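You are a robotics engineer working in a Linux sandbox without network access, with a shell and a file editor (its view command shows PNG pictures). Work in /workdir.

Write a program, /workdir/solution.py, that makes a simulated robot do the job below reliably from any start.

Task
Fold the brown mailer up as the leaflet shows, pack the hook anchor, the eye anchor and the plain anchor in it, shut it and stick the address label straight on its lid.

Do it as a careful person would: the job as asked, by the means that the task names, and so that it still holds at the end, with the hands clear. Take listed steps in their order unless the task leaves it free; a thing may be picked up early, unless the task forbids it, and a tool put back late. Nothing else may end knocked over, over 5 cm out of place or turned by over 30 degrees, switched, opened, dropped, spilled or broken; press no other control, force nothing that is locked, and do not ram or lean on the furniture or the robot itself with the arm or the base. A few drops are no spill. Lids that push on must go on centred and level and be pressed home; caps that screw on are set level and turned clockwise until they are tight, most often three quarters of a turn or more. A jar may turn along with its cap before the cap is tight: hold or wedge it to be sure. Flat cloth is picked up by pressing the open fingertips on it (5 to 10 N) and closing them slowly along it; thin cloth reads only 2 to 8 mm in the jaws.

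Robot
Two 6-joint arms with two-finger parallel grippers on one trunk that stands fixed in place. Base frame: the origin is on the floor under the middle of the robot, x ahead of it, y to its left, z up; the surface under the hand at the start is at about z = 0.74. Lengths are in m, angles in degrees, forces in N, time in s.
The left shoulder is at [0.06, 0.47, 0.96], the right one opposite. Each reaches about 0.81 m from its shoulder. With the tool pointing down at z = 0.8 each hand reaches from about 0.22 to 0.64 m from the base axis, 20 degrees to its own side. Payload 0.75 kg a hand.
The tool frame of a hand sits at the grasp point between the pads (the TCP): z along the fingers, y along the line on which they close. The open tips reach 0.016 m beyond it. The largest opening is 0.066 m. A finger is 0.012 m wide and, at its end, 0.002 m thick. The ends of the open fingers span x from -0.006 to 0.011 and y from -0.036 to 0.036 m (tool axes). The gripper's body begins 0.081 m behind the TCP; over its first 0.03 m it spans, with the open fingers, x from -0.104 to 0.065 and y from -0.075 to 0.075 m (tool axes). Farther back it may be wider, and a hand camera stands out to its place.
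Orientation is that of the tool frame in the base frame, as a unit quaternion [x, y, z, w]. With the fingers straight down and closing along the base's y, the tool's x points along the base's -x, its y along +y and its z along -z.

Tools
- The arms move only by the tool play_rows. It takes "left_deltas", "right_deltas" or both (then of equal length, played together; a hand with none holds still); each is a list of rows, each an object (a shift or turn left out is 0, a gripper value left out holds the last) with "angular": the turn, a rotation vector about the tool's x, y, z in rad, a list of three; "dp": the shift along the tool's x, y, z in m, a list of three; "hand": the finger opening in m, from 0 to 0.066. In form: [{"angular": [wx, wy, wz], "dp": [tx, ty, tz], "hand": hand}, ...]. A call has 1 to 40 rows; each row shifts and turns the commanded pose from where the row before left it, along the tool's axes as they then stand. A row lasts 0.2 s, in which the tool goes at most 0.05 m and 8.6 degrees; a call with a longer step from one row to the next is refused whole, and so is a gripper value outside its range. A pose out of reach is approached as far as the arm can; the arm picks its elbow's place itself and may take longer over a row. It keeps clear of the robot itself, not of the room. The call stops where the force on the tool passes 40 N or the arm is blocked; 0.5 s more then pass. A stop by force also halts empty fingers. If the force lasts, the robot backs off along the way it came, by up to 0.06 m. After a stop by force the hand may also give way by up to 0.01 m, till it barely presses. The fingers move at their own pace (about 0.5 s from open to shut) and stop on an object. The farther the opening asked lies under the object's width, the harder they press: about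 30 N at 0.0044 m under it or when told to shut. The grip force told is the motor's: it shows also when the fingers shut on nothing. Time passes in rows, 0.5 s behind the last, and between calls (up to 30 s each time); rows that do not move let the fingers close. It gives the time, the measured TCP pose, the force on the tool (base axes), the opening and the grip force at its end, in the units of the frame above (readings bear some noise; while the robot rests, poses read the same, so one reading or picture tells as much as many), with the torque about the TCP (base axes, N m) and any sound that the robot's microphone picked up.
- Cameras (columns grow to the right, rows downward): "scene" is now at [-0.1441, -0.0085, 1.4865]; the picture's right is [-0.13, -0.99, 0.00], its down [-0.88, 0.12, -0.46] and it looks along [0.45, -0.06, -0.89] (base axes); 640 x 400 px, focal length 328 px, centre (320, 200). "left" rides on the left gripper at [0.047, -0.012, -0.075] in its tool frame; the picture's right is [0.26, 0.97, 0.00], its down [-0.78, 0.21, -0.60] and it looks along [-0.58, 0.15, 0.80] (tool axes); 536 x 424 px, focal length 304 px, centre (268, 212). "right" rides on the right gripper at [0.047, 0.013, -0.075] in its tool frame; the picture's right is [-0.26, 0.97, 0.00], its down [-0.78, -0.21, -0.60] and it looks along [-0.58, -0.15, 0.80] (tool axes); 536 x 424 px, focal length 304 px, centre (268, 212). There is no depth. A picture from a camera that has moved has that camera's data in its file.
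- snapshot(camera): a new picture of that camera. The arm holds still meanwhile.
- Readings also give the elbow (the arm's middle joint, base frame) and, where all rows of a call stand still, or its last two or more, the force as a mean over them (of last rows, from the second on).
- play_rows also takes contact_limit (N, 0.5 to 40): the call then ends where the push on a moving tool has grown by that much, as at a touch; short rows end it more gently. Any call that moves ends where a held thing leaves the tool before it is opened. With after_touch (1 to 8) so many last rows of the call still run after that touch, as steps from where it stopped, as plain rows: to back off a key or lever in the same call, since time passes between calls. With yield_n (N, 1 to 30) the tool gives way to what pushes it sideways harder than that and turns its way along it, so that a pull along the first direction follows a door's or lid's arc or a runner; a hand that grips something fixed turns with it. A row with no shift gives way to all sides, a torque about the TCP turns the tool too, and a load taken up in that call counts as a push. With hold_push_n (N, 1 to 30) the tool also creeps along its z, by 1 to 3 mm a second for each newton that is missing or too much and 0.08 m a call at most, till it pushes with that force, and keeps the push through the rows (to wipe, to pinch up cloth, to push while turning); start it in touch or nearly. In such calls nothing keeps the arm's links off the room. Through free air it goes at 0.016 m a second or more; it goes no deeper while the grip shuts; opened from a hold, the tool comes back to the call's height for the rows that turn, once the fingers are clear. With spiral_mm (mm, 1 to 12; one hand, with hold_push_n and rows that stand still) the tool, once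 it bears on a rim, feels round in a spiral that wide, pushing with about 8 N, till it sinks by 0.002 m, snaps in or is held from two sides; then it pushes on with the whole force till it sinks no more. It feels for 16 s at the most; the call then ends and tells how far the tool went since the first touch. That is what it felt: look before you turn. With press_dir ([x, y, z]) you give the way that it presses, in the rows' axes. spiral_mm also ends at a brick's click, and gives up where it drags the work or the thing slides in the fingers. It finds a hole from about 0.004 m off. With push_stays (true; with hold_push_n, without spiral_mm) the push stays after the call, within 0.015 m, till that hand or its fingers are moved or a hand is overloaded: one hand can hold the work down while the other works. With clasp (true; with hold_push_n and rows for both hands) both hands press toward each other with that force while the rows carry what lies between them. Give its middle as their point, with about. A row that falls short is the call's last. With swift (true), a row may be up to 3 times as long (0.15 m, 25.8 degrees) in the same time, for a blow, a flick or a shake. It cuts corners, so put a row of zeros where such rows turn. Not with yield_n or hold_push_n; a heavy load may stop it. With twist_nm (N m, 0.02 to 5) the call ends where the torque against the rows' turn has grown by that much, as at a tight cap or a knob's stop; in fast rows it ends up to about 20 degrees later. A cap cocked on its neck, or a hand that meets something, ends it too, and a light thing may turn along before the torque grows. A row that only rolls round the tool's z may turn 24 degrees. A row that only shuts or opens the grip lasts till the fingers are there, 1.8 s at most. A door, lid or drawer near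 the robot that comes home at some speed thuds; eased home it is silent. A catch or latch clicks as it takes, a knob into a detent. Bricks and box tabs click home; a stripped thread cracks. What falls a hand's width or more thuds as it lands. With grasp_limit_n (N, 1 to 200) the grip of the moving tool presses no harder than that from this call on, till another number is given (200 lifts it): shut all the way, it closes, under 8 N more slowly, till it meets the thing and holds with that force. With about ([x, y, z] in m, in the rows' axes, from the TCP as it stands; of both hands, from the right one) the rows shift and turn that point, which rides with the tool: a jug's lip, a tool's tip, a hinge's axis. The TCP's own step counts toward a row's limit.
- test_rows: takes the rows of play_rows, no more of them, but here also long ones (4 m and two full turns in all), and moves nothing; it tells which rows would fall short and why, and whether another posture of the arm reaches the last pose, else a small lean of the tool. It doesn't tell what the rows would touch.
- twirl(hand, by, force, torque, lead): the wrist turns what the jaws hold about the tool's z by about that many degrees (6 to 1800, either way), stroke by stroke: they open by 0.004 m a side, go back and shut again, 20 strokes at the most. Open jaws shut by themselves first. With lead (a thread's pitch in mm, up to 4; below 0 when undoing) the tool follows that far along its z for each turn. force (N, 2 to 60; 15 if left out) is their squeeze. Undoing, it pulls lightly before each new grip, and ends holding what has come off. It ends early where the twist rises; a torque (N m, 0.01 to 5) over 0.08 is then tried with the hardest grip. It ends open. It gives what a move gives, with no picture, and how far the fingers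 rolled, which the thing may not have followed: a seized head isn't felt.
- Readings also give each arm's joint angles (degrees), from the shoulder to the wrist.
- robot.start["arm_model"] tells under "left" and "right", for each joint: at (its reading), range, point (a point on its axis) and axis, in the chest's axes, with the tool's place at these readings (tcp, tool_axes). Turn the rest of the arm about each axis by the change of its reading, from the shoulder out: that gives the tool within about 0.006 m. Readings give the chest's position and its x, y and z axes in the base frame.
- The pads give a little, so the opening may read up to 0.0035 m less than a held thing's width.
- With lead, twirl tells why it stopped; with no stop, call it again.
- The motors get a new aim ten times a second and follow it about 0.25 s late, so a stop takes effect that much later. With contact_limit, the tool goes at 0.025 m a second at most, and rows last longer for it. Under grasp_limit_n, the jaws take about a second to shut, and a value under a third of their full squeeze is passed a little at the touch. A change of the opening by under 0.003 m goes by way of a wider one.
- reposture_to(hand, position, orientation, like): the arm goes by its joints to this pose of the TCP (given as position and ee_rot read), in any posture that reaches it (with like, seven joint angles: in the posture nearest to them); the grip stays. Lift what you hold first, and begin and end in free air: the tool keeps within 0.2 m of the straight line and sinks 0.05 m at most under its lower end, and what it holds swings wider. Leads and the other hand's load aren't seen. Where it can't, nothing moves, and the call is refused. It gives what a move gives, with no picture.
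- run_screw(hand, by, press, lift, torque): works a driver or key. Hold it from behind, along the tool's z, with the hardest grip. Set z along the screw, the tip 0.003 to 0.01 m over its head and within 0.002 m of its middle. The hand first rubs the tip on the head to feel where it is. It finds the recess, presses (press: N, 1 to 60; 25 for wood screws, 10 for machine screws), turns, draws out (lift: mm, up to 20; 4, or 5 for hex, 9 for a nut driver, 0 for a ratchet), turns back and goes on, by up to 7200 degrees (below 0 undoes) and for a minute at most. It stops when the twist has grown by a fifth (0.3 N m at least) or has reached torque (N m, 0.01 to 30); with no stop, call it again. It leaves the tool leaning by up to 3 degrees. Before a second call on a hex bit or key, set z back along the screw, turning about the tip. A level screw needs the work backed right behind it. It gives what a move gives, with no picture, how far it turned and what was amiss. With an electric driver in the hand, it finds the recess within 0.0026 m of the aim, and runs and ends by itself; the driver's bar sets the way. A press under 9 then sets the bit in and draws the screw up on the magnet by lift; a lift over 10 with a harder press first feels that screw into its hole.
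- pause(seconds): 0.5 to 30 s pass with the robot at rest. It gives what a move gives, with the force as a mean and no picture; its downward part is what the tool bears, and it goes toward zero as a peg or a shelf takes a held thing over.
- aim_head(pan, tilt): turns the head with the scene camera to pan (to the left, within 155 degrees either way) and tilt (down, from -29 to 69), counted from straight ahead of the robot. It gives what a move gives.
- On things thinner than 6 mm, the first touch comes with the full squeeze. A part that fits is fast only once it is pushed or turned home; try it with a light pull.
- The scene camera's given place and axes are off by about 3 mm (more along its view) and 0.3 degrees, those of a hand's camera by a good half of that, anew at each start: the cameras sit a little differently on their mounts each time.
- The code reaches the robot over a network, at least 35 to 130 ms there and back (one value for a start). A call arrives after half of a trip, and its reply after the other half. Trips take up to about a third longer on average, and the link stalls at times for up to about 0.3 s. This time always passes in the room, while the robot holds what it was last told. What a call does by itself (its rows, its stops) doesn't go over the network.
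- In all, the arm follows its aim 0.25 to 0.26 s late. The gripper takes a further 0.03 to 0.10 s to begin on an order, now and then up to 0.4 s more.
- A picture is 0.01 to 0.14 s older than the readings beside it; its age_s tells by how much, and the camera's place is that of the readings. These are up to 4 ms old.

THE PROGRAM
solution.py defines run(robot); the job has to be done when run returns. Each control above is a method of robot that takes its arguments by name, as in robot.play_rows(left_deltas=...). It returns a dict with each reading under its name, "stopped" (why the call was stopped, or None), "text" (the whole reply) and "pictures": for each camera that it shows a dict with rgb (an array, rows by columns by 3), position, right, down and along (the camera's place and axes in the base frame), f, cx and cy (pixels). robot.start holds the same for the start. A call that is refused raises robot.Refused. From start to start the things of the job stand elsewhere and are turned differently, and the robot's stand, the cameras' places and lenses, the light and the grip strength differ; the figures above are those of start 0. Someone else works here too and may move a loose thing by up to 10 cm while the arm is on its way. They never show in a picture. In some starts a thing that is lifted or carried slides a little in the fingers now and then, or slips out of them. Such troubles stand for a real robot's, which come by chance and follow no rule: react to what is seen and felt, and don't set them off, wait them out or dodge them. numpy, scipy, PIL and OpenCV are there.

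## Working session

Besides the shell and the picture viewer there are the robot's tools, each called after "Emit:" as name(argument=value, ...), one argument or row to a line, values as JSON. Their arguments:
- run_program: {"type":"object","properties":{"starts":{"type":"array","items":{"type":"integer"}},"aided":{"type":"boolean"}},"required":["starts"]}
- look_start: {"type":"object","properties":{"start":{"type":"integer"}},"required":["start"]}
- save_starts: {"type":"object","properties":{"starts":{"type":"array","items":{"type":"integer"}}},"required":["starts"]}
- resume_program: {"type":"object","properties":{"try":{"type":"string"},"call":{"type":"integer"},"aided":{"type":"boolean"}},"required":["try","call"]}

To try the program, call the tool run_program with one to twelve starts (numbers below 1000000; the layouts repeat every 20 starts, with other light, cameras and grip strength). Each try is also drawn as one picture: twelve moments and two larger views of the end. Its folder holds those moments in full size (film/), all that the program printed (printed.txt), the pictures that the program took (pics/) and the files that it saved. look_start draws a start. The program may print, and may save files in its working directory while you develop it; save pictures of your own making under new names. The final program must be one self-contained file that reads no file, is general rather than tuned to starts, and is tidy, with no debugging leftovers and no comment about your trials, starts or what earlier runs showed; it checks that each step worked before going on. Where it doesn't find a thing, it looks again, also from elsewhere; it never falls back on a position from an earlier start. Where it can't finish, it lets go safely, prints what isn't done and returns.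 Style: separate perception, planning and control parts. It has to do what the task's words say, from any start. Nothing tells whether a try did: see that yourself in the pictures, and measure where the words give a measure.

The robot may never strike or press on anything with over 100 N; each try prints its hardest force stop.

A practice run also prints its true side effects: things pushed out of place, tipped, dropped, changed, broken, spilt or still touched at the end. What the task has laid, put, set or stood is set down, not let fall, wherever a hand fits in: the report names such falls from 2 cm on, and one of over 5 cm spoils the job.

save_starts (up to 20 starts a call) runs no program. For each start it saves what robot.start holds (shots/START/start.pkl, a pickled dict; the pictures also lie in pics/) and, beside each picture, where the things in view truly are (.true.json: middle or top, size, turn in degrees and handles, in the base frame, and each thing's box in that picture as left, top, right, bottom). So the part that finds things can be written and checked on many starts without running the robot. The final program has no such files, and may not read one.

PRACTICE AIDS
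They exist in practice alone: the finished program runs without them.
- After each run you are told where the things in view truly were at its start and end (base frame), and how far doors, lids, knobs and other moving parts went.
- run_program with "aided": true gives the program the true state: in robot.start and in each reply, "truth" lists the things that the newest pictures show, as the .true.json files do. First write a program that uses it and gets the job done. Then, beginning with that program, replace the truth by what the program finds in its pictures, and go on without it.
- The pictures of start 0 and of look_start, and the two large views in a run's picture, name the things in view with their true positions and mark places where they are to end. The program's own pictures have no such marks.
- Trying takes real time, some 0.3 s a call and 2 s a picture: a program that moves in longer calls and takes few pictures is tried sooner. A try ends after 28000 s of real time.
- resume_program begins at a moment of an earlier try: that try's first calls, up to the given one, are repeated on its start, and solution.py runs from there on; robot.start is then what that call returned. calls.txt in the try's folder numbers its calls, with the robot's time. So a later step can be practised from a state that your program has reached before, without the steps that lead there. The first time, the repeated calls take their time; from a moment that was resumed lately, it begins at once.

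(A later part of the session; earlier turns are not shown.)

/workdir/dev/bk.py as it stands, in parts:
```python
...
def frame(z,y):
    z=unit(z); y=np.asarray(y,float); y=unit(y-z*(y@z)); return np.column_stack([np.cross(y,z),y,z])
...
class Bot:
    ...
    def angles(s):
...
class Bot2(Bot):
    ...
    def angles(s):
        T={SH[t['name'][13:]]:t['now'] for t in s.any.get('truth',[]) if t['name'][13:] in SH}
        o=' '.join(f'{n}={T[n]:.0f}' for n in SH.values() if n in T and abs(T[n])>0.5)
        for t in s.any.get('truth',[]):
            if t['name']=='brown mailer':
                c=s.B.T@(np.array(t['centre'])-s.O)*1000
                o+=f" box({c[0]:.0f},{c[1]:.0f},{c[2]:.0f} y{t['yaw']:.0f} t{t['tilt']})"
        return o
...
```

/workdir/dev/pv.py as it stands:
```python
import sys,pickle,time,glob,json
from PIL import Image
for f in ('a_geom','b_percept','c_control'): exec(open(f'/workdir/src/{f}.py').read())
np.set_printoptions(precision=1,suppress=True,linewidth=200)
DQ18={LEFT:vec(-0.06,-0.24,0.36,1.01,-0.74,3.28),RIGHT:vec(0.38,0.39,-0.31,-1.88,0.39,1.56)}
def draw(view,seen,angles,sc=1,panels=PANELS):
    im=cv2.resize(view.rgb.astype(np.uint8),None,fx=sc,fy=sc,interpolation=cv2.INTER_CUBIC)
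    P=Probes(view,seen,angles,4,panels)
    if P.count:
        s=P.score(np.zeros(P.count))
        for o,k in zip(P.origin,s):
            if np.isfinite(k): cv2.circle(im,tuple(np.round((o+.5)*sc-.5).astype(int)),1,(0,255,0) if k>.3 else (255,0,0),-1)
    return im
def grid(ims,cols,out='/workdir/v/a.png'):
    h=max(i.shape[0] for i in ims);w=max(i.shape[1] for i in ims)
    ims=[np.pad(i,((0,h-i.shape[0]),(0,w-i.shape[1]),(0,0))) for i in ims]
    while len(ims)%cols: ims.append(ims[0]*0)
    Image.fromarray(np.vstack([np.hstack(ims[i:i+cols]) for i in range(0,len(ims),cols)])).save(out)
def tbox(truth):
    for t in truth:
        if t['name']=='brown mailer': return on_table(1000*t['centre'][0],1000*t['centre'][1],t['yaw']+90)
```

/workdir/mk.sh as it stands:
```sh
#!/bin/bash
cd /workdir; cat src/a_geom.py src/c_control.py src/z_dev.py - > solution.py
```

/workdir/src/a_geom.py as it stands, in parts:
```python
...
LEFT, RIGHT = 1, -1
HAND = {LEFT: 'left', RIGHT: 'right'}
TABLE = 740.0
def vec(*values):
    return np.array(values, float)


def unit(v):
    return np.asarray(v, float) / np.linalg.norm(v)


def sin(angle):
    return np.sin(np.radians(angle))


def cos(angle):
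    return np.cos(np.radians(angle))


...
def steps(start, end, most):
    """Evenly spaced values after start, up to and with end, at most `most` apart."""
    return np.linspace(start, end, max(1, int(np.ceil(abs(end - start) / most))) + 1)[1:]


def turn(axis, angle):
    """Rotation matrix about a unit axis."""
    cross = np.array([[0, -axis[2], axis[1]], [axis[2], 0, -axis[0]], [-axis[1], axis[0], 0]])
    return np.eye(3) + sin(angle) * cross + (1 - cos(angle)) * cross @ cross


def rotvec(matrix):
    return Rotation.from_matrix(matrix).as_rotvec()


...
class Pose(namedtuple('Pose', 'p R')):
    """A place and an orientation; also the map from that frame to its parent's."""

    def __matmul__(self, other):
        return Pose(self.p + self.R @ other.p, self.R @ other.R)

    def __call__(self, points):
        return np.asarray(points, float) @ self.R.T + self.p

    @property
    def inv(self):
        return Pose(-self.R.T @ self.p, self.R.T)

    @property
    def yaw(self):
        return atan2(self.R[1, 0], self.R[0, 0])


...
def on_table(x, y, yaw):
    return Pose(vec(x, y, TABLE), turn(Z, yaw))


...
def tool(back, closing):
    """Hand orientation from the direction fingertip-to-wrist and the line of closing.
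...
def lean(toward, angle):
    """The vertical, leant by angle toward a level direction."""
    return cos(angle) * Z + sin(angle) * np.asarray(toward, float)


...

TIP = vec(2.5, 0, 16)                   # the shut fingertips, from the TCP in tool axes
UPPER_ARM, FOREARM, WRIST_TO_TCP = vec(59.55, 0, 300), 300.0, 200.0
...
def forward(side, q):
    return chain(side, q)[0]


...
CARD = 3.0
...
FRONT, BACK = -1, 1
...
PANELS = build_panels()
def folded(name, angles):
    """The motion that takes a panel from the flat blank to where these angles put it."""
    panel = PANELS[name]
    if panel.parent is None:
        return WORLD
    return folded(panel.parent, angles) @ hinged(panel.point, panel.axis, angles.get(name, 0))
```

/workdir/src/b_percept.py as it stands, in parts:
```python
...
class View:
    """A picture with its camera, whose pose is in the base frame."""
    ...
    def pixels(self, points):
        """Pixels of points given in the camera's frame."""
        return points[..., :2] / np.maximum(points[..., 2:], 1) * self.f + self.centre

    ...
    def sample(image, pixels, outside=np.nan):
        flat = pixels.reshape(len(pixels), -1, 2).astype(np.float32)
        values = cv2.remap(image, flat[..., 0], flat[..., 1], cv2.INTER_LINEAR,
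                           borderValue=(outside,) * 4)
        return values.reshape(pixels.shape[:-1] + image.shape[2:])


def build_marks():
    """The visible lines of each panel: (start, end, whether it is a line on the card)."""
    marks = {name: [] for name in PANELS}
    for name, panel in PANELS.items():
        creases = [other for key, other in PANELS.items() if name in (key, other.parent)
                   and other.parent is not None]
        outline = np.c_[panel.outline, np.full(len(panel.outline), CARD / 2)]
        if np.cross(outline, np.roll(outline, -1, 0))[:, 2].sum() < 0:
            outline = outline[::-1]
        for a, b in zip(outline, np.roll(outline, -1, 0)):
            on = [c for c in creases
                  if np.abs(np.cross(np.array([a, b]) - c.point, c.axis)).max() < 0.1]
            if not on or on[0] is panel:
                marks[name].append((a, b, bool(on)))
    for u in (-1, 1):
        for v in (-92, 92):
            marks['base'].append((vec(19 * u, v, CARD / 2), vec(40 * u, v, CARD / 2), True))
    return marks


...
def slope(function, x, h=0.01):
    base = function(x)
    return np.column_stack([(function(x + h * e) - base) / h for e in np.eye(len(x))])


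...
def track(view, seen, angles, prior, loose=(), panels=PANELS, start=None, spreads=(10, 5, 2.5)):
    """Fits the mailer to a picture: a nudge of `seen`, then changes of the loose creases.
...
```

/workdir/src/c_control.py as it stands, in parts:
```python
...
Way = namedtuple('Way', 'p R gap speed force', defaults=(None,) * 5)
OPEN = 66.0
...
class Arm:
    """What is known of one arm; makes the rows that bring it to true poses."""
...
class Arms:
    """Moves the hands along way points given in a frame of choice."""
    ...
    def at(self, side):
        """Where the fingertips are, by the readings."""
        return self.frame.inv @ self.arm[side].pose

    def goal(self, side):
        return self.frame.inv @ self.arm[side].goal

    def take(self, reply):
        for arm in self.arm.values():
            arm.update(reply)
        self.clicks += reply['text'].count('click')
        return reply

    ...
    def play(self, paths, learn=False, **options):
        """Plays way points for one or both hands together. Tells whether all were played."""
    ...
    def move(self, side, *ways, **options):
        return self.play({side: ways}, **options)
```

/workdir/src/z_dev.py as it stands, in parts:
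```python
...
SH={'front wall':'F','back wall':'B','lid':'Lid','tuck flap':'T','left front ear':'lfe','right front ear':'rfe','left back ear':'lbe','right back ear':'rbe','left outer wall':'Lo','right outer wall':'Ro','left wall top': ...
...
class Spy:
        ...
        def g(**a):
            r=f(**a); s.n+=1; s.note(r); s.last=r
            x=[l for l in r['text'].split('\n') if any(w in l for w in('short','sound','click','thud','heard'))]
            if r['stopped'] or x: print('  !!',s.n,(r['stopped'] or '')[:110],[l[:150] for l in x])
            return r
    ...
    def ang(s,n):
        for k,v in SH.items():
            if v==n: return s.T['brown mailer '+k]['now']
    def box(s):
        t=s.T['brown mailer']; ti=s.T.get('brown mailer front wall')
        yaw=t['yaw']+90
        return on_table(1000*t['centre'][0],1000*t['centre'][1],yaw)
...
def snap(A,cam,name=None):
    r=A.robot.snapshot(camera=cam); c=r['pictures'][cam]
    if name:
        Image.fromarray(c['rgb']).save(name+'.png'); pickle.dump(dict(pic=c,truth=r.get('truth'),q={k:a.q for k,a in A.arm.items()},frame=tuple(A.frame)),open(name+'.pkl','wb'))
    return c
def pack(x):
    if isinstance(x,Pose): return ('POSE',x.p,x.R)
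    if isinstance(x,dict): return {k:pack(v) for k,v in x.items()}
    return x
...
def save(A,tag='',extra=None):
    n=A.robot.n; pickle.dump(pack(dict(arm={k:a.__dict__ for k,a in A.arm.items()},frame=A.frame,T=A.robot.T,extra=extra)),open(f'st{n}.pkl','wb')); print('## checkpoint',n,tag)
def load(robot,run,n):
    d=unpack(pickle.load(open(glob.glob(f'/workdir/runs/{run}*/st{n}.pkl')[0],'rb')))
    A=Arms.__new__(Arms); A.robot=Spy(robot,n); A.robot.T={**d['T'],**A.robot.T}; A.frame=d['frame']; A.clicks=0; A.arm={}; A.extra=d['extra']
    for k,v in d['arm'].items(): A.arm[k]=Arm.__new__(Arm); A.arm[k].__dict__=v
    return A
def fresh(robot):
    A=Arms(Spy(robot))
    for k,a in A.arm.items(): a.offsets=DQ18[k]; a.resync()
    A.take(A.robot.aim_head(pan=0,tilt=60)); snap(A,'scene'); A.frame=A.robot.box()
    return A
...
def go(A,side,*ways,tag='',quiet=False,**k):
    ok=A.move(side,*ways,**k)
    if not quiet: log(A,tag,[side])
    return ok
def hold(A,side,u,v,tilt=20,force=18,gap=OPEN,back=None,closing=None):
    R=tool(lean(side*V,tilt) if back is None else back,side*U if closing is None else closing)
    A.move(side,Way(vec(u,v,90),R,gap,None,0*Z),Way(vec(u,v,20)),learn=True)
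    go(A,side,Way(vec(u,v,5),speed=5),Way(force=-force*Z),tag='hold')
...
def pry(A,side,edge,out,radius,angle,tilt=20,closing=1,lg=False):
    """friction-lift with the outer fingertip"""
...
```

View /workdir/v/a.png

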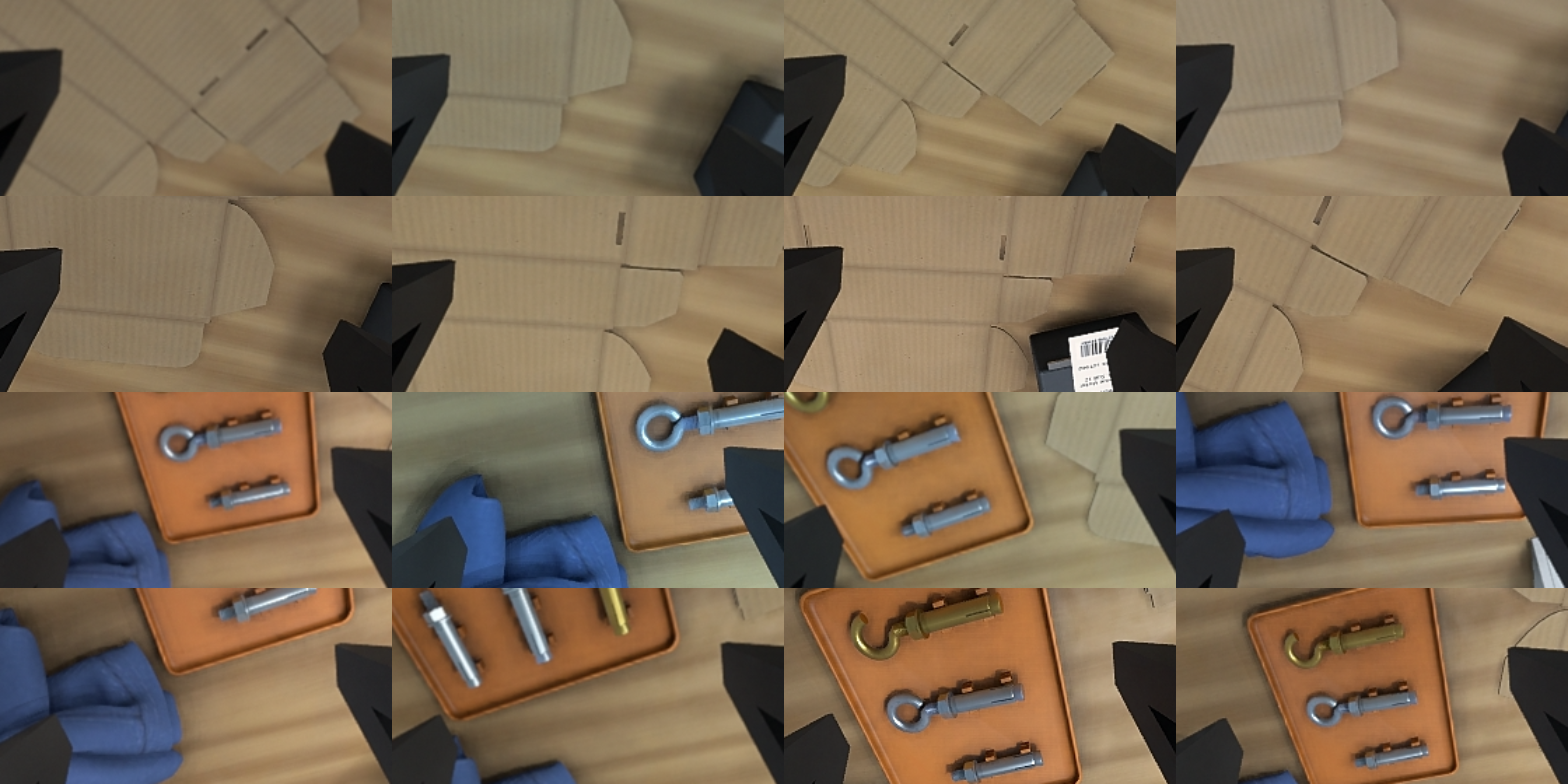

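```bash
cd /workdir; cat > dev/t4.py <<'E'
exec(open('/workdir/dev/pv.py').read())
np.set_printoptions(precision=2)
D=[]
for side in (LEFT,RIGHT):
  h=HAND[side]; Ms=[];vs=[]
  for s in range(20):
    d=pickle.load(open(f'shots/{s}/start.pkl','rb')); v=View(d['pictures'][h]); a=Arm(side,d); Ms.append((a.read@Pose(TIP,np.eye(3))).inv@v.pose); vs.append(v)
  m=Pose(np.mean([m.p for m in Ms],0),Rotation.from_matrix([m.R for m in Ms]).mean().as_matrix()); print(m.p,np.round(m.R.T,4).tolist())
  D+=[(v,m,cv2.GaussianBlur(v.light,(0,0),1.0)) for v in vs]
def line(F,sg):
    A,B=F[0:3],F[3:6]; P=[A+vec(F[6],F[7],-12),A,B,B+vec(F[8],F[9],-12)]
    return np.array(P)*[1,sg,1]
def resid(d,F,c,reach):
    v,m,L=d; cam=Pose(m.p+c,m.R); out=[]
    for sg in (1,-1):
        px=v.pixels(cam.inv(line(F,sg)))
        for a,b in zip(px,px[1:]):
            t=unit(b-a); n=vec(t[1],-t[0])
            if (a-px.mean(0))@n<0: n=-n
            for k in (0.25,0.5,0.75):
                p=a+k*(b-a); o=np.arange(-reach,reach+.1,.25)
                pr=v.sample(np.exp(L),(p+o[:,None]*n)[None],0)[0]; g=np.gradient(pr); j=g.argmax(); out.append((p+o[j]*n,n,g[j],sg,k))
    return out
def pred(d,F,c):
    v,m,L=d; cam=Pose(m.p+c,m.R); o=[]
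    for sg in (1,-1):
        px=v.pixels(cam.inv(line(F,sg)))
        for a,b in zip(px,px[1:]): o+=[a+k*(b-a) for k in (.25,.5,.75)]
    return np.array(o)
F=vec(5,33,0,-5,33,0,3,6,-3,0); C=np.zeros((40,3))
for reach in (12,8,5,4,3):
    M=[resid(d,F,c,reach) for d,c in zip(D,C)]
    Q=np.array([[r[0] for r in m] for m in M]);N=np.array([[r[1] for r in m] for m in M]);W=np.clip(np.array([[r[2] for r in m] for m in M])/3,0,1)
    def res(x):
        F=x[:10];C=x[10:].reshape(-1,3)
        return np.r_[np.concatenate([((pred(d,F,c)-q)*n).sum(1)*w for d,c,q,n,w in zip(D,C,Q,N,W)]),C.ravel()*0.3,(F[[7,9]]-[6,0])*3]
    s=least_squares(res,np.r_[F,C.ravel()],loss='cauchy',f_scale=1,max_nfev=12); F=s.x[:10];C=s.x[10:].reshape(-1,3); print(F,np.median(abs(s.fun[:720])))
print(C.std(0),C[[18,38]]); print(np.hstack([C[:20],C[20:]]))
E
python3 dev/t4.py
```

```text
[ 44.63 -12.44 -91.52] [[0.2563, 0.9666, 0.0002], [-0.7755, 0.2058, -0.5968], [-0.5769, 0.1528, 0.8024]]
[ 44.76  12.48 -91.49] [[-0.2564, 0.9666, -0.0006], [-0.7753, -0.206, -0.5971], [-0.5772, -0.1527, 0.8022]]
[ 6.17 32.92  0.61 -4.21 32.77  0.21  2.15  6.21 -4.29  1.17] 0.29131339068083356
[ 6.24 32.9   0.51 -3.83 32.57 -0.21  1.73  7.56 -4.78  1.4 ] 0.20973095417615162
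[ 7.58 31.71 -2.86 -2.27 31.49 -3.28  1.09  9.63 -4.54  1.27] 0.19677172244279723
[ 7.34 31.84 -2.46 -2.35 31.53 -3.2   1.67  8.04 -4.73  1.37] 0.20069302263824784
[ 7.42 31.81 -2.56 -2.29 31.48 -3.36  1.5   8.35 -4.53  1.3 ] 0.1801072522201708
[1.56 0.88 1.87] [[-0.19 -0.77 -0.74]
 [-2.81 -0.36  0.31]]
[[-1.27 -0.94  1.13  0.48 -0.52  0.88]
 [ 1.27  0.41 -1.74  1.25 -1.08 -1.08]
 [ 1.21 -0.46 -1.84 -4.47 -0.86  3.88]
 [-2.57 -0.34  2.4  -1.02 -0.48 -1.12]
 [-0.41 -0.93  0.6   0.49 -1.15  1.34]
 [ 2.96 -0.92 -0.96 -0.1   0.09  1.79]
 [-0.74 -0.33  0.78 -0.3   0.19  1.22]
 [ 0.94  0.43 -2.55  0.49 -0.13  2.64]
 [ 0.54 -0.26 -1.79  0.11 -1.1  -0.34]
 [-1.82  1.42  0.38 -1.24 -1.41  0.87]
 [ 0.58  0.87 -0.33 -0.28 -1.79 -0.51]
 [-2.85  0.54  0.47  0.65  0.33  1.  ]
 [-0.63  1.53  0.96  1.59 -0.14 -2.81]
 [-0.73 -0.03  1.54  0.1  -0.87  3.28]
 [ 1.15  1.54  2.02 -0.89  0.34 -1.17]
 [ 0.85  0.47 -0.54 -0.17  0.82 -0.13]
 [ 2.04  0.52 -2.27  1.68 -0.38 -4.62]
 [ 1.75  2.04 -3.8  -3.81 -0.62  2.07]
 [-0.19 -0.77 -0.74 -2.81 -0.36  0.31]
 [ 0.37  1.25 -2.51  0.13 -0.9  -1.22]]
```

```bash
cd /workdir; python3 - <<'E'
s=open('src/a_geom.py').read()
s=s.replace("TIP = vec(2.5, 0, 16) ","TIP = vec(3.6, 0, 16) ")
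open('src/a_geom.py','w').write(s)
s=open('src/b_percept.py').read()
s=s.replace("""    for u in (-1, 1):
        for v in (-92, 92):
            marks['base'].append((vec(19 * u, v, CARD / 2), vec(40 * u, v, CARD / 2), True))
""","")
s+='''

def nominal_mount(side):
    """A hand camera's pose from the fingertips."""
    axes = [[0.2563 * side, 0.9666, 0], [-0.7754, 0.2059 * side, -0.597],
            [-0.577, 0.1528 * side, 0.8023]]
    return Pose(vec(43.6, -12.45 * side, -91.5), Rotation.from_matrix(np.transpose(axes)).as_matrix())


FINGER_OUTLINE = np.array([[6.8, 40.4, -11.5], [5.1, 32.9, 0.5], [-4.95, 32.6, -0.2],
                           [-9.65, 33.95, -12.2]])


def measure_mount(view, side):
    """Where a hand camera truly sits, from the outline of the open fingertips."""
    nominal = nominal_mount(side)
    light = cv2.GaussianBlur(np.exp(view.light), (0, 0), 1.2)

    def misfit(shift):
        total = 0
        for flip in (1, -1):
            corners = view.pixels(Pose(nominal.p + shift, nominal.R).inv(FINGER_OUTLINE * [1, flip, 1]))
            for a, b in zip(corners, corners[1:]):
                normal = unit(b - a) @ [[0, 1], [-1, 0]]
                normal *= np.sign((a - corners.mean(0)) @ normal)
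                line = np.linspace(a, b, 9)[1:-1]
                outer, inner = view.sample(light, np.array([line + normal, line - normal]), 0)
                total += np.mean(outer - inner)
        return 0.2 * shift @ shift - total

    guesses = np.mgrid[-3:4:1.5, -3:4:1.5, -3:4:3].reshape(3, -1).T
    best = minimize(misfit, min(guesses, key=misfit) + 0.3, method='Powell', options={'xtol': 0.01})
    return Pose(nominal.p + best.x, nominal.R)


class Belief:
    """A Kalman filter over both arms' joint offsets and the mailer's place (x, y, z, yaw)."""

    JOINTS = {LEFT: slice(0, 6), RIGHT: slice(6, 12)}
    PLACE = slice(12, 16)

    def __init__(self):
        self.x = np.r_[np.zeros(14), TABLE, 0]
        self.P = np.diag(np.r_[[0.6, 0.6, 0.6, 2.5, 2, 3] * 2, 8, 8, 2, 2] ** 2)
        self.mount = {side: nominal_mount(side) for side in HAND}
        self.angles = {}

    def offsets(self, side):
        return self.x[self.JOINTS[side]].copy()

    @staticmethod
    def place_of(x):
        return Pose(x[12:15].copy(), turn(Z, x[15]))

    @property
    def place(self):
        return self.place_of(self.x)

    def put(self, pose, shift, spin):
        """The mailer is about at this pose, give or take so many mm and degrees."""
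        self.x[[12, 13, 15]] = pose.p[0], pose.p[1], pose.yaw
        self.P[[12, 13, 15], [12, 13, 15]] += vec(shift, shift, spin) ** 2

    def doubt(self, shift, spin):
        self.put(self.place, shift, spin)

    def camera(self, side, q, x=None):
        x = self.x if x is None else x
        return forward(side, q + x[self.JOINTS[side]]) @ self.mount[side]

    def see(self, view, side, q, loose=None, panels=PANELS):
        """Takes in a hand camera's picture if the mailer is found in it.

        `loose` maps creases whose angles are to be measured to their doubt in degrees."""
        loose = loose or {}
        joints = np.arange(16)[self.JOINTS[side]]
        P = self.P.copy()
        P[joints, joints] += vec(0.05, 0.06, 0.06, 0.15, 0.12, 0.15) ** 2
        seen = self.camera(side, q).inv @ self.place

        def nudge(x):
            change = seen.inv @ self.camera(side, q, x).inv @ self.place_of(x)
            return np.r_[change.p, np.degrees(rotvec(change.R))]

        H = slope(nudge, self.x)
        prior = np.diag(np.r_[np.zeros(6), list(loose.values())] ** 2)
        prior[:6, :6] = H @ P @ H.T + np.diag([0.04] * 3 + [0.005] * 3)
        fit = search(view, seen, self.angles, prior, list(loose), panels)
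        if found(fit):
            gain = P @ H.T @ np.linalg.inv(prior[:6, :6])
            after = np.linalg.inv(np.linalg.inv(prior) + fit.information)
            self.x = self.x + gain @ fit.x[:6]
            self.P = P - gain @ (prior - after)[:6, :6] @ gain.T
            for name, change in zip(loose, fit.x[6:]):
                self.angles[name] = self.angles.get(name, 0) + change
        return fit


def found(fit):
    return fit.score > 0.5 and fit.pieces >= 25


def search(view, seen, angles, prior, loose=(), panels=PANELS):
    """Tracks the mailer from the expected pose and, where that is unsure, from others."""
    def merit(fit):
        return (fit.score - 0.3) * fit.pieces - 0.3 * fit.x @ np.linalg.solve(prior, fit.x)

    best = track(view, seen, angles, prior, loose, panels)
    draws = np.random.default_rng(0).multivariate_normal(0 * best.x, prior, 6)
    for start in np.vstack([0 * best.x, draws]):
        if best.score > 0.6 and best.pieces >= 25:
            break
        fit = track(view, seen, angles, prior, loose, panels, start, (24, 12, 6, 2.5))
        best = max(best, fit, key=merit)
    return best
'''
open('src/b_percept.py','w').write(s)
s=open('src/c_control.py').read()
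s=s.replace('''    @property
    def pose(self):
''','''    def calibrate(self, offsets):
        self.offsets = offsets
        self.goal = forward(self.side, self.q_goal + offsets)

    @property
    def pose(self):
''')
open('src/c_control.py','w').write(s)
s=open('src/z_dev.py').read()
s=s.replace("frame=A.frame,T=A.robot.T,","frame=A.frame,T=A.robot.T,bel=A.bel.__dict__,")
s=s.replace("A.extra=d['extra']","A.extra=d['extra']; A.bel=Belief(); A.bel.__dict__=d['bel']")
s=s.replace("q={k:a.q for k,a in A.arm.items()},frame=tuple(A.frame))","q={k:a.q for k,a in A.arm.items()},frame=tuple(A.frame),bel=pack(A.bel.__dict__),T=A.robot.T)")
a=s.index("def fresh");b=s.index("def go(")
s=s[:a]+'''KEY={'F':'front','B':'back','Lid':'lid','T':'flap','lfe':('ear',-1,1),'rfe':('ear',-1,-1),'lbe':('ear',1,1),'rbe':('ear',1,-1),'Lo':('outer',1),'Ro':('outer',-1),'Lt':('top',1),'Rt':('top',-1),'Li':('inner',1),'Ri':('inner',-1),'lw':('wing',1),'rw':('wing',-1)}
def tangles(A): return {KEY[v]:A.robot.T['brown mailer '+k]['now'] for k,v in SH.items() if 'brown mailer '+k in A.robot.T}
def look(A,side,name=None,mount=False,loose=None):
    n=name or f'v{A.robot.n+1}'
    v=View(snap(A,HAND[side],n)); B=A.bel; B.angles=tangles(A)
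    if mount: B.mount[side]=measure_mount(v,side); print('mount',B.mount[side].p-nominal_mount(side).p)
    p0=A.at(side).p
    f=B.see(v,side,A.arm[side].q,loose)
    for k,a in A.arm.items(): a.calibrate(B.offsets(k))
    A.frame=B.place; t=A.robot.box()
    print(f'{A.robot.n} look {HAND[side][0]} {f.score:.2f} {f.pieces} tipshift',A.at(side).p-p0,'box-true',A.frame.p-t.p,round(A.frame.yaw-t.yaw,1))
    return f
def fresh(robot):
    A=Arms(Spy(robot)); A.bel=Belief()
    A.take(A.robot.aim_head(pan=0,tilt=60)); snap(A,'scene'); A.bel.put(A.robot.box(),0,0); A.frame=A.bel.place
    for i,(p,back,cl) in enumerate([((-10,130,110),(0,0.25,1),(0,1,0)),((10,120,70),(0.25,0.7,1),(1,0,0)),((60,140,50),(0,0.5,1),(0,1,0))]):
        A.play({s:[Way(vec(*p)*[1,s,1],tool(vec(*back)*[1,s,1],vec(*cl)*[s,1,1]),OPEN)] for s in HAND},learn=True)
        for s in HAND: look(A,s,mount=i==0)
    print(A.bel.offsets(LEFT),A.bel.offsets(RIGHT)); snap(A,'scene')
    return A
def rebox(A,shift=2,spin=1):
    snap(A,'scene'); A.bel.put(A.robot.box(),shift,spin); A.frame=A.bel.place
'''+s[b:]
a=s.index("def pry")
s=s[:a]+'''def pry(A,side,edge,out,radius,angle,tilt=20,closing=1,lg=False,push=4):
    """friction-lift with the outer fingertip"""
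    back=lean(out,tilt); R=tool(back,closing*out); off=-closing*R[:,1]*OPEN/2
    P=lambda r,z:edge+r*out+z*Z+off
    A.move(side,Way(P(6,70),R,OPEN,None,0*Z),Way(P(6,16)),learn=True)
    look(A,side)
    A.move(side,Way(P(6,8),R),learn=True)
    go(A,side,Way(P(6,0.5),speed=3),Way(force=-4*Z),tag='touch')
    z=(A.at(side).p-off)[2]; print('touch z',round(z,1))
    go(A,side,Way(P(0,z),speed=2,force=-5*Z-2*out),Way(force=-4*Z-push*out),Way(force=-2*Z-push*out),tag='edge')
    W=[Way(P(radius*(cos(a)-1),z+radius*sin(a)),speed=3.5,force=-push*(1+a/120)*(cos(a)*out+sin(a)*Z)) for a in steps(0,angle,6)]
    if lg:
        for i in range(0,len(W),3): go(A,side,*W[i:i+3])
    else: go(A,side,*W,tag='arc')
    a=angle-8; r=radius+14
    go(A,side,Way(P(r*cos(a)-radius,z+r*sin(a)),speed=6,force=0*Z),Way(P(12,r*sin(a)+10),speed=20),tag='free')
'''
open('src/z_dev.py','w').write(s)
E
sed -i 's#src/a_geom.py src/c_control.py#src/a_geom.py src/b_percept.py src/c_control.py#' mk.sh
./mk.sh <<'E'
def run(robot):
    A=fresh(robot); save(A,'calibrated')
    A.move(RIGHT,Way(vec(40,-170,90)))
    hold(A,LEFT,15,35,force=22)
    T=on_table(310,25,0); rel=A.goal(LEFT); A.frame=T
    go(A,LEFT,Way(rel.p,rel.R,speed=6),tag='drag'); A.bel.put(T,6,3)
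    save(A,'dragged')
    side=RIGHT; ear=('ear',BACK,side)
    pry(A,side,vec(80,-148,0),-V,53,90,tilt=25,closing=-1,lg=True)
    A.bel.doubt(2,1); look(A,side); snap(A,'scene'); save(A,'ear up')
    if A.robot.ang('rbe')<10: return
    psi=35
    def G(th,ph,back=0):
        T=folded(ear,{'back':th,ear:ph}); b=cos(psi)*side*V+sin(psi)*U
        return T(vec(82,side*115,1.5)+back*b),T.R@tool(b,Z*-side)
    A.move(side,Way(*G(0,50,50),40),learn=True)
    go(A,side,Way(*G(0,50,0),speed=8),tag='in')
    go(A,side,Way(gap=0),Way(),Way(),Way(),tag='pinch')
    snap(A,'right','pinch'); snap(A,'scene'); save(A,'pinched')
    for th,ph in ((20,45),(40,30),(60,15),(80,0),(95,-15),(95,-30)):
        go(A,side,Way(*G(th,ph),speed=4),tag=f'{th},{ph}')
    snap(A,'scene','up')
    go(A,side,Way(*G(70,0),speed=4),tag='back')
    go(A,side,Way(gap=30),Way(),Way(*G(65,0,50),speed=10),tag='out')
    snap(A,'scene','end'); save(A,'end')
E
```

```text
(no output)
```

Emit:
run_program(
  starts=[18],
  aided=true,
)

```text
start 18: the program ran to its end; ended at 44 s after 29 calls; force stops 0; side effects: parcel is still touched; picture: runs/018_start18/film.png
truly, at the start (base frame, m): brown mailer middle [0.323, -0.007, 0.741], turned -89.0 degrees; hook anchor middle [0.396, -0.319, 0.755], turned -90.0 degrees; brown mailer inside top [0.327, -0.006, 0.743], turned -89.0 degrees; eye anchor middle [0.461, -0.319, 0.755], turned -90.0 degrees; plain anchor middle [0.527, -0.3, 0.756], turned -90.0 degrees; address label middle [0.493, 0.302, 0.815], turned -59.0 degrees; brown mailer left outer wall middle [0.321, 0.121, 0.741], turned to -0.0 degrees (shut 90.0, open 0.0); brown mailer left wall top middle [0.321, 0.153, 0.741], turned to 0.0 degrees (shut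 90.0, open 0.0); brown mailer left back ear middle [0.406, 0.114, 0.741], turned to 0.0 degrees (shut 90.0, open 0.0); brown mailer left inner wall middle [0.321, 0.185, 0.741], turned to 0.0 degrees (shut 90.0, open 0.0); brown mailer left front ear middle [0.237, 0.112, 0.741], turned to -0.0 degrees (shut 90.0, open 0.0); brown mailer back wall middle [0.408, -0.006, 0.741], turned to -0.0 degrees (shut 90.0, open 0.0); brown mailer front wall middle [0.237, -0.007, 0.741], turned to 0.0 degrees (shut 90.0, open 0.0); brown mailer left lid wing middle [0.492, 0.104, 0.741], turned to 0.0 degrees (shut 90.0, open 0.0); brown mailer lid middle [0.492, -0.005, 0.741], turned to -0.0 degrees (shut 90.0, open 0.0); brown mailer right inner wall middle [0.325, -0.198, 0.741], turned to 0.0 degrees (shut 90.0, open 0.0)
truly, at the end (base frame, m): brown mailer middle [0.316, 0.021, 0.741], turned -89.0 degrees; hook anchor middle [0.396, -0.319, 0.755], turned -90.0 degrees; brown mailer inside top [0.32, 0.021, 0.743], turned -89.0 degrees; eye anchor middle [0.461, -0.319, 0.755], turned -90.0 degrees; plain anchor middle [0.527, -0.3, 0.756], turned -90.0 degrees; address label middle [0.493, 0.302, 0.815], turned -59.0 degrees; brown mailer left outer wall middle [0.314, 0.149, 0.742], turned to 0.4 degrees (shut 90.0, open 0.0); brown mailer back wall middle [0.401, 0.022, 0.742], turned to -0.0 degrees (shut 90.0, open 0.0); brown mailer right back ear middle [0.401, -0.098, 0.742], turned to 1.0 degrees (shut 90.0, open 0.0); brown mailer left back ear middle [0.398, 0.142, 0.742], turned to 0.0 degrees (shut 90.0, open 0.0); brown mailer front wall middle [0.23, 0.02, 0.742], turned to 0.3 degrees (shut 90.0, open 0.0); brown mailer left wall top middle [0.314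, 0.181, 0.742], turned to -0.0 degrees (shut 90.0, open 0.0); brown mailer left front ear middle [0.23, 0.14, 0.742], turned to 0.0 degrees (shut 90.0, open 0.0); brown mailer right outer wall middle [0.317, -0.106, 0.742], turned to 0.1 degrees (shut 90.0, open 0.0); brown mailer right wall top middle [0.317, -0.139, 0.742], turned to -0.1 degrees (shut 90.0, open 0.0); brown mailer right lid wing middle [0.487, -0.085, 0.742], turned to 0.2 degrees (shut 90.0, open 0.0)
truly, parts that move: brown mailer left outer wall turns from 90 (shut) to 0 (open) degrees: -0 at the start, -0 to 0.5 on the way, 0.4 at the end; brown mailer left wall top turns from 90 (shut) to 0 (open) degrees: 0 at the start, 0 to 0 on the way, -0 at the end; brown mailer left back ear turns from 90 (shut) to 0 (open) degrees: 0 at the start, 0 to 0 on the way, 0 at the end; brown mailer left inner wall turns from 90 (shut) to 0 (open) degrees: 0 at the start, 0 to 0 on the way, 0 at the end; brown mailer left front ear turns from 90 (shut) to 0 (open) degrees: -0 at the start, -0 to -0 on the way, 0 at the end; brown mailer back wall turns from 90 (shut) to 0 (open) degrees: -0 at the start, -0 to -0 on the way, -0 at the end; brown mailer front wall turns from 90 (shut) to 0 (open) degrees: 0 at the start, 0 to 0.3 on the way, 0.3 at the end; brown mailer left lid wing turns from 90 (shut) to 0 (open) degrees: 0 at the start, 0 to 0 on the way, 0 at the end
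mount [-0.3 -1.2 -0.4]
4 look l 0.69 145 tipshift [-0.8 -2.9  0.1] box-true [-0.3 -0.7  0.2] -1.1
mount [-2.9  0.1  0.7]
5 look r 0.72 127 tipshift [-1.3 -3.5 -3.3] box-true [ 2.1 -0.   0.6] -0.5
7 look l 0.69 134 tipshift [-0.3  0.1  0.5] box-true [2.3 0.7 0.4] -0.8
8 look r 0.66 126 tipshift [-1.6  1.9  1.4] box-true [ 1.  -0.6  0.7] -0.9
10 look l 0.67 134 tipshift [ 0.4 -0.3  0.2] box-true [ 0.4 -0.8  0.5] -0.8
11 look r 0.68 130 tipshift [ 0.2 -0.3  0. ] box-true [ 0.3 -0.7  0.3] -0.8
[-0.1 -0.   0.   0.9 -0.8  2.7] [ 0.3 -0.   0.3 -1.7 -0.1  1.6]
## checkpoint 12 calibrated
15 hold l(13,36,5) e(-2,1,0) F(-3,2,21) w65.8 |  box(-0,1,1 y1 t0)
16 drag l(17,35,6) e(2,0,1) F(6,-13,16) w65.7 |  box(6,-7,1 y0 t0)
## checkpoint 16 dragged
18 look r 0.67 110 tipshift [-5.4  8.7 -0.1] box-true [ 0.8 -1.   0.3] -0.5
20 touch r(80,-125,15) e(-0,-1,1) F(-1,-1,6) w65.4 |  box(-1,1,1 y0 t0)
touch z 1.1
21 edge r(77,-115,16) e(-3,3,1) F(-1,-5,2) w65.9 |  box(-1,3,1 y0 t0)
22  r(68,-100,33) e(-12,16,2) F(-1,-1,-6) w65.9 |  box(0,4,1 y1 t0)
23  r(68,-95,44) e(-12,13,-2) F(0,1,-6) w65.9 |  box(0,4,1 y1 t0)
24  r(69,-88,54) e(-11,8,-4) F(-2,-3,-4) w65.9 |  box(0,4,1 y1 t0)
25  r(72,-82,57) e(-8,-0,-9) F(-7,-8,2) w65.9 |  box(0,4,1 y1 t0)
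26  r(78,-74,55) e(-2,-9,-13) F(-8,-7,2) w65.9 |  box(0,4,1 y1 t0)
27 free r(80,-131,88) e(-0,-1,-3) F(9,6,-4) w65.9 |  box(0,4,1 y1 t0)
28 look r 0.69 133 tipshift [-1.8 -4.2  0.2] box-true [ 0.  -1.2  0.3] -0.6
## checkpoint 29 ear up
```

```bash
cd /workdir; ls; wc -l src/*; cat mk.sh; cat src/a_geom.py
```

```text
dev
mk.sh
mont.py
pics
runs
shots
solution.py
src
start0
v
  224 src/a_geom.py
  306 src/b_percept.py
  144 src/c_control.py
  108 src/z_dev.py
  782 total
#!/bin/bash
cd /workdir; cat src/a_geom.py src/b_percept.py src/c_control.py src/z_dev.py - > solution.py
"""Folds a roll-end mailer, packs three anchors in it, shuts it and labels it.

Lengths are in mm and angles in degrees. The mailer's frame has its origin on the table
under the middle of the base, u (x) toward the lid, v (y) to the left and z up.
"""
from collections import namedtuple

import cv2
import numpy as np
from scipy import ndimage
from scipy.optimize import least_squares, minimize
from scipy.spatial.transform import Rotation

# ======================================================================================
# Geometry
# ======================================================================================

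U, V, Z = np.eye(3)
LEFT, RIGHT = 1, -1
HAND = {LEFT: 'left', RIGHT: 'right'}
TABLE = 740.0


def vec(*values):
    return np.array(values, float)


def unit(v):
    return np.asarray(v, float) / np.linalg.norm(v)


def sin(angle):
    return np.sin(np.radians(angle))


def cos(angle):
    return np.cos(np.radians(angle))


def atan2(y, x):
    return np.degrees(np.arctan2(y, x))


def wrap(angle):
    return (angle + 180) % 360 - 180


def steps(start, end, most):
    """Evenly spaced values after start, up to and with end, at most `most` apart."""
    return np.linspace(start, end, max(1, int(np.ceil(abs(end - start) / most))) + 1)[1:]


def turn(axis, angle):
    """Rotation matrix about a unit axis."""
    cross = np.array([[0, -axis[2], axis[1]], [axis[2], 0, -axis[0]], [-axis[1], axis[0], 0]])
    return np.eye(3) + sin(angle) * cross + (1 - cos(angle)) * cross @ cross


def rotvec(matrix):
    return Rotation.from_matrix(matrix).as_rotvec()


def from_rotvec(vector):
    return Rotation.from_rotvec(vector).as_matrix()


class Pose(namedtuple('Pose', 'p R')):
    """A place and an orientation; also the map from that frame to its parent's."""

    def __matmul__(self, other):
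        return Pose(self.p + self.R @ other.p, self.R @ other.R)

    def __call__(self, points):
        return np.asarray(points, float) @ self.R.T + self.p

    @property
    def inv(self):
        return Pose(-self.R.T @ self.p, self.R.T)

    @property
    def yaw(self):
        return atan2(self.R[1, 0], self.R[0, 0])


WORLD = Pose(np.zeros(3), np.eye(3))


def on_table(x, y, yaw):
    return Pose(vec(x, y, TABLE), turn(Z, yaw))


def hinged(point, axis, angle):
    """The motion that turns by angle about a line."""
    R = turn(axis, angle)
    return Pose(point - R @ point, R)


def tool(back, closing):
    """Hand orientation from the direction fingertip-to-wrist and the line of closing.

    The hand's camera lies on the side back x closing, its bulky housing opposite."""
    z = -unit(back)
    y = unit(closing - z * (closing @ z))
    return np.column_stack([np.cross(y, z), y, z])


def lean(toward, angle):
    """The vertical, leant by angle toward a level direction."""
    return cos(angle) * Z + sin(angle) * np.asarray(toward, float)


# ======================================================================================
# The arms' kinematics
# ======================================================================================

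TIP = vec(3.6, 0, 16)                   # the shut fingertips, from the TCP in tool axes
UPPER_ARM, FOREARM, WRIST_TO_TCP = vec(59.55, 0, 300), 300.0, 200.0
JOINT_LOW, JOINT_HIGH = vec(-175, -104, 2, -175, -105, -175), vec(175, 70, 178, 175, 126, 175)


def shoulder(side):
    return vec(60, 470 * side, 960)


def chain(side, q):
    """Fingertip pose, and each joint's place and axis, at joint angles q."""
    p, R, joints = shoulder(side), np.eye(3), []
    links = (0 * Z, UPPER_ARM, FOREARM * Z, 0 * Z, 0 * Z, WRIST_TO_TCP * Z + TIP)
    for axis, angle, link in zip((-side * Z, V, V, -side * Z, V, -side * Z), q, links):
        joints.append((p, R @ axis))
        R = R @ turn(axis, angle)
        p = p + R @ link
    return Pose(p, R), joints


def forward(side, q):
    return chain(side, q)[0]


def jacobian(side, q):
    """Fingertip shift per radian of each joint."""
    tip, joints = chain(side, q)
    return np.column_stack([np.cross(axis, tip.p - p) for p, axis in joints])


def inverse(side, pose, near):
    """Joint angles for a fingertip pose, in the posture next to `near`; None if too far."""
    wrist = pose(-TIP - WRIST_TO_TCP * Z) - shoulder(side)
    upper, kink = np.linalg.norm(UPPER_ARM), atan2(UPPER_ARM[0], UPPER_ARM[2])
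    bend = (wrist @ wrist - upper ** 2 - FOREARM ** 2) / (2 * upper * FOREARM)
    if abs(bend) > 1:
        return None
    bend = np.degrees(np.arccos(bend))
    yaw = atan2(wrist[1], wrist[0])
    lift = (atan2(np.hypot(*wrist[:2]), wrist[2]) - kink
            - atan2(FOREARM * sin(bend), upper + FOREARM * cos(bend)))
    M = (turn(Z, yaw) @ turn(V, lift + bend + kink)).T @ pose.R
    q = vec(-side * yaw, lift, bend + kink, -side * atan2(M[1, 2], M[0, 2]),
            np.degrees(np.arccos(np.clip(M[2, 2], -1, 1))), -side * atan2(M[2, 1], -M[2, 0]))
    options = [near + wrap(x - near) for x in (q, q + vec(0, 0, 0, 180, -2 * q[4], 180))]
    return min(options, key=lambda x: np.abs(x - near).sum())


# ======================================================================================
# The mailer
# ======================================================================================

CARD = 3.0
WALL_U, EAR_V, SIDE_V, WING_V = 56.5, 95.0, 98.3, 87.0     # creases of the flat blank
TOP_V, INNER_V, INNER_END = 156.5, 163.2, 218.5
LID_U, FLAP_U, FLAP_END = 114.6, 223.7, 275.5
FRONT, BACK = -1, 1

Panel = namedtuple('Panel', 'parent point axis outline')


def build_panels():
    """Every panel's parent, crease and outline (u, v) in the flat blank, parents first."""
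    panels = {}

    def add(name, parent, point, outward, outline):
        panels[name] = Panel(parent, vec(*point, CARD / 2), np.cross(outward, Z),
                             np.array(outline, float))

    def mirrored(half):
        return half + [(u, -v) for u, v in reversed(half)]

    add('base', None, (0, 0), U, mirrored([(-WALL_U, SIDE_V), (WALL_U, SIDE_V)]))
    add('front', 'base', (-WALL_U, 0), -U, mirrored(
        [(-104, 0.1), (-107, 7.5), (-LID_U, 10.5), (-LID_U, EAR_V), (-WALL_U, EAR_V)]))
    add('back', 'base', (WALL_U, 0), U, mirrored([(WALL_U, EAR_V), (LID_U, EAR_V)]))
    add('lid', 'back', (LID_U, 0), U, mirrored([(LID_U, WING_V), (FLAP_U, WING_V)]))
    add('flap', 'lid', (FLAP_U, 0), U, mirrored(
        [(FLAP_U, 82), (253.5, 82), (262, 80.3), (269, 75.5), (273.8, 68.5), (FLAP_END, 60)]))
    ear = [(59, EAR_V), (59, 144), (63, 148), (96.5, 148), (110.5, 123), (112.5, EAR_V)]
    wing = [(118, WING_V), (121, 100), (128, 111), (140, 123), (152, 131), (163, 135.5),
            (200, 135.5), (216, WING_V)]
    for side in (LEFT, RIGHT):
        def strip(v0, half0, v1, half1):
            return [(-half0, side * v0), (-half1, side * v1), (half1, side * v1),
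                    (half0, side * v0)]

        for end, wall in ((FRONT, 'front'), (BACK, 'back')):
            add(('ear', end, side), wall, (0, side * EAR_V), side * V,
                [(end * u, side * v) for u, v in ear])
        add(('wing', side), 'lid', (0, side * WING_V), side * V, [(u, side * v) for u, v in wing])
        add(('outer', side), 'base', (0, side * SIDE_V), side * V,
            strip(SIDE_V, 57.5, TOP_V, 57.5))
        add(('top', side), ('outer', side), (0, side * TOP_V), side * V,
            strip(TOP_V, 57.5, INNER_V, 54))
        add(('inner', side), ('top', side), (0, side * INNER_V), side * V,
            strip(INNER_V, 54, INNER_END, 52))
    return panels


PANELS = build_panels()


def folded(name, angles):
    """The motion that takes a panel from the flat blank to where these angles put it."""
    panel = PANELS[name]
    if panel.parent is None:
        return WORLD
    return folded(panel.parent, angles) @ hinged(panel.point, panel.axis, angles.get(name, 0))
```

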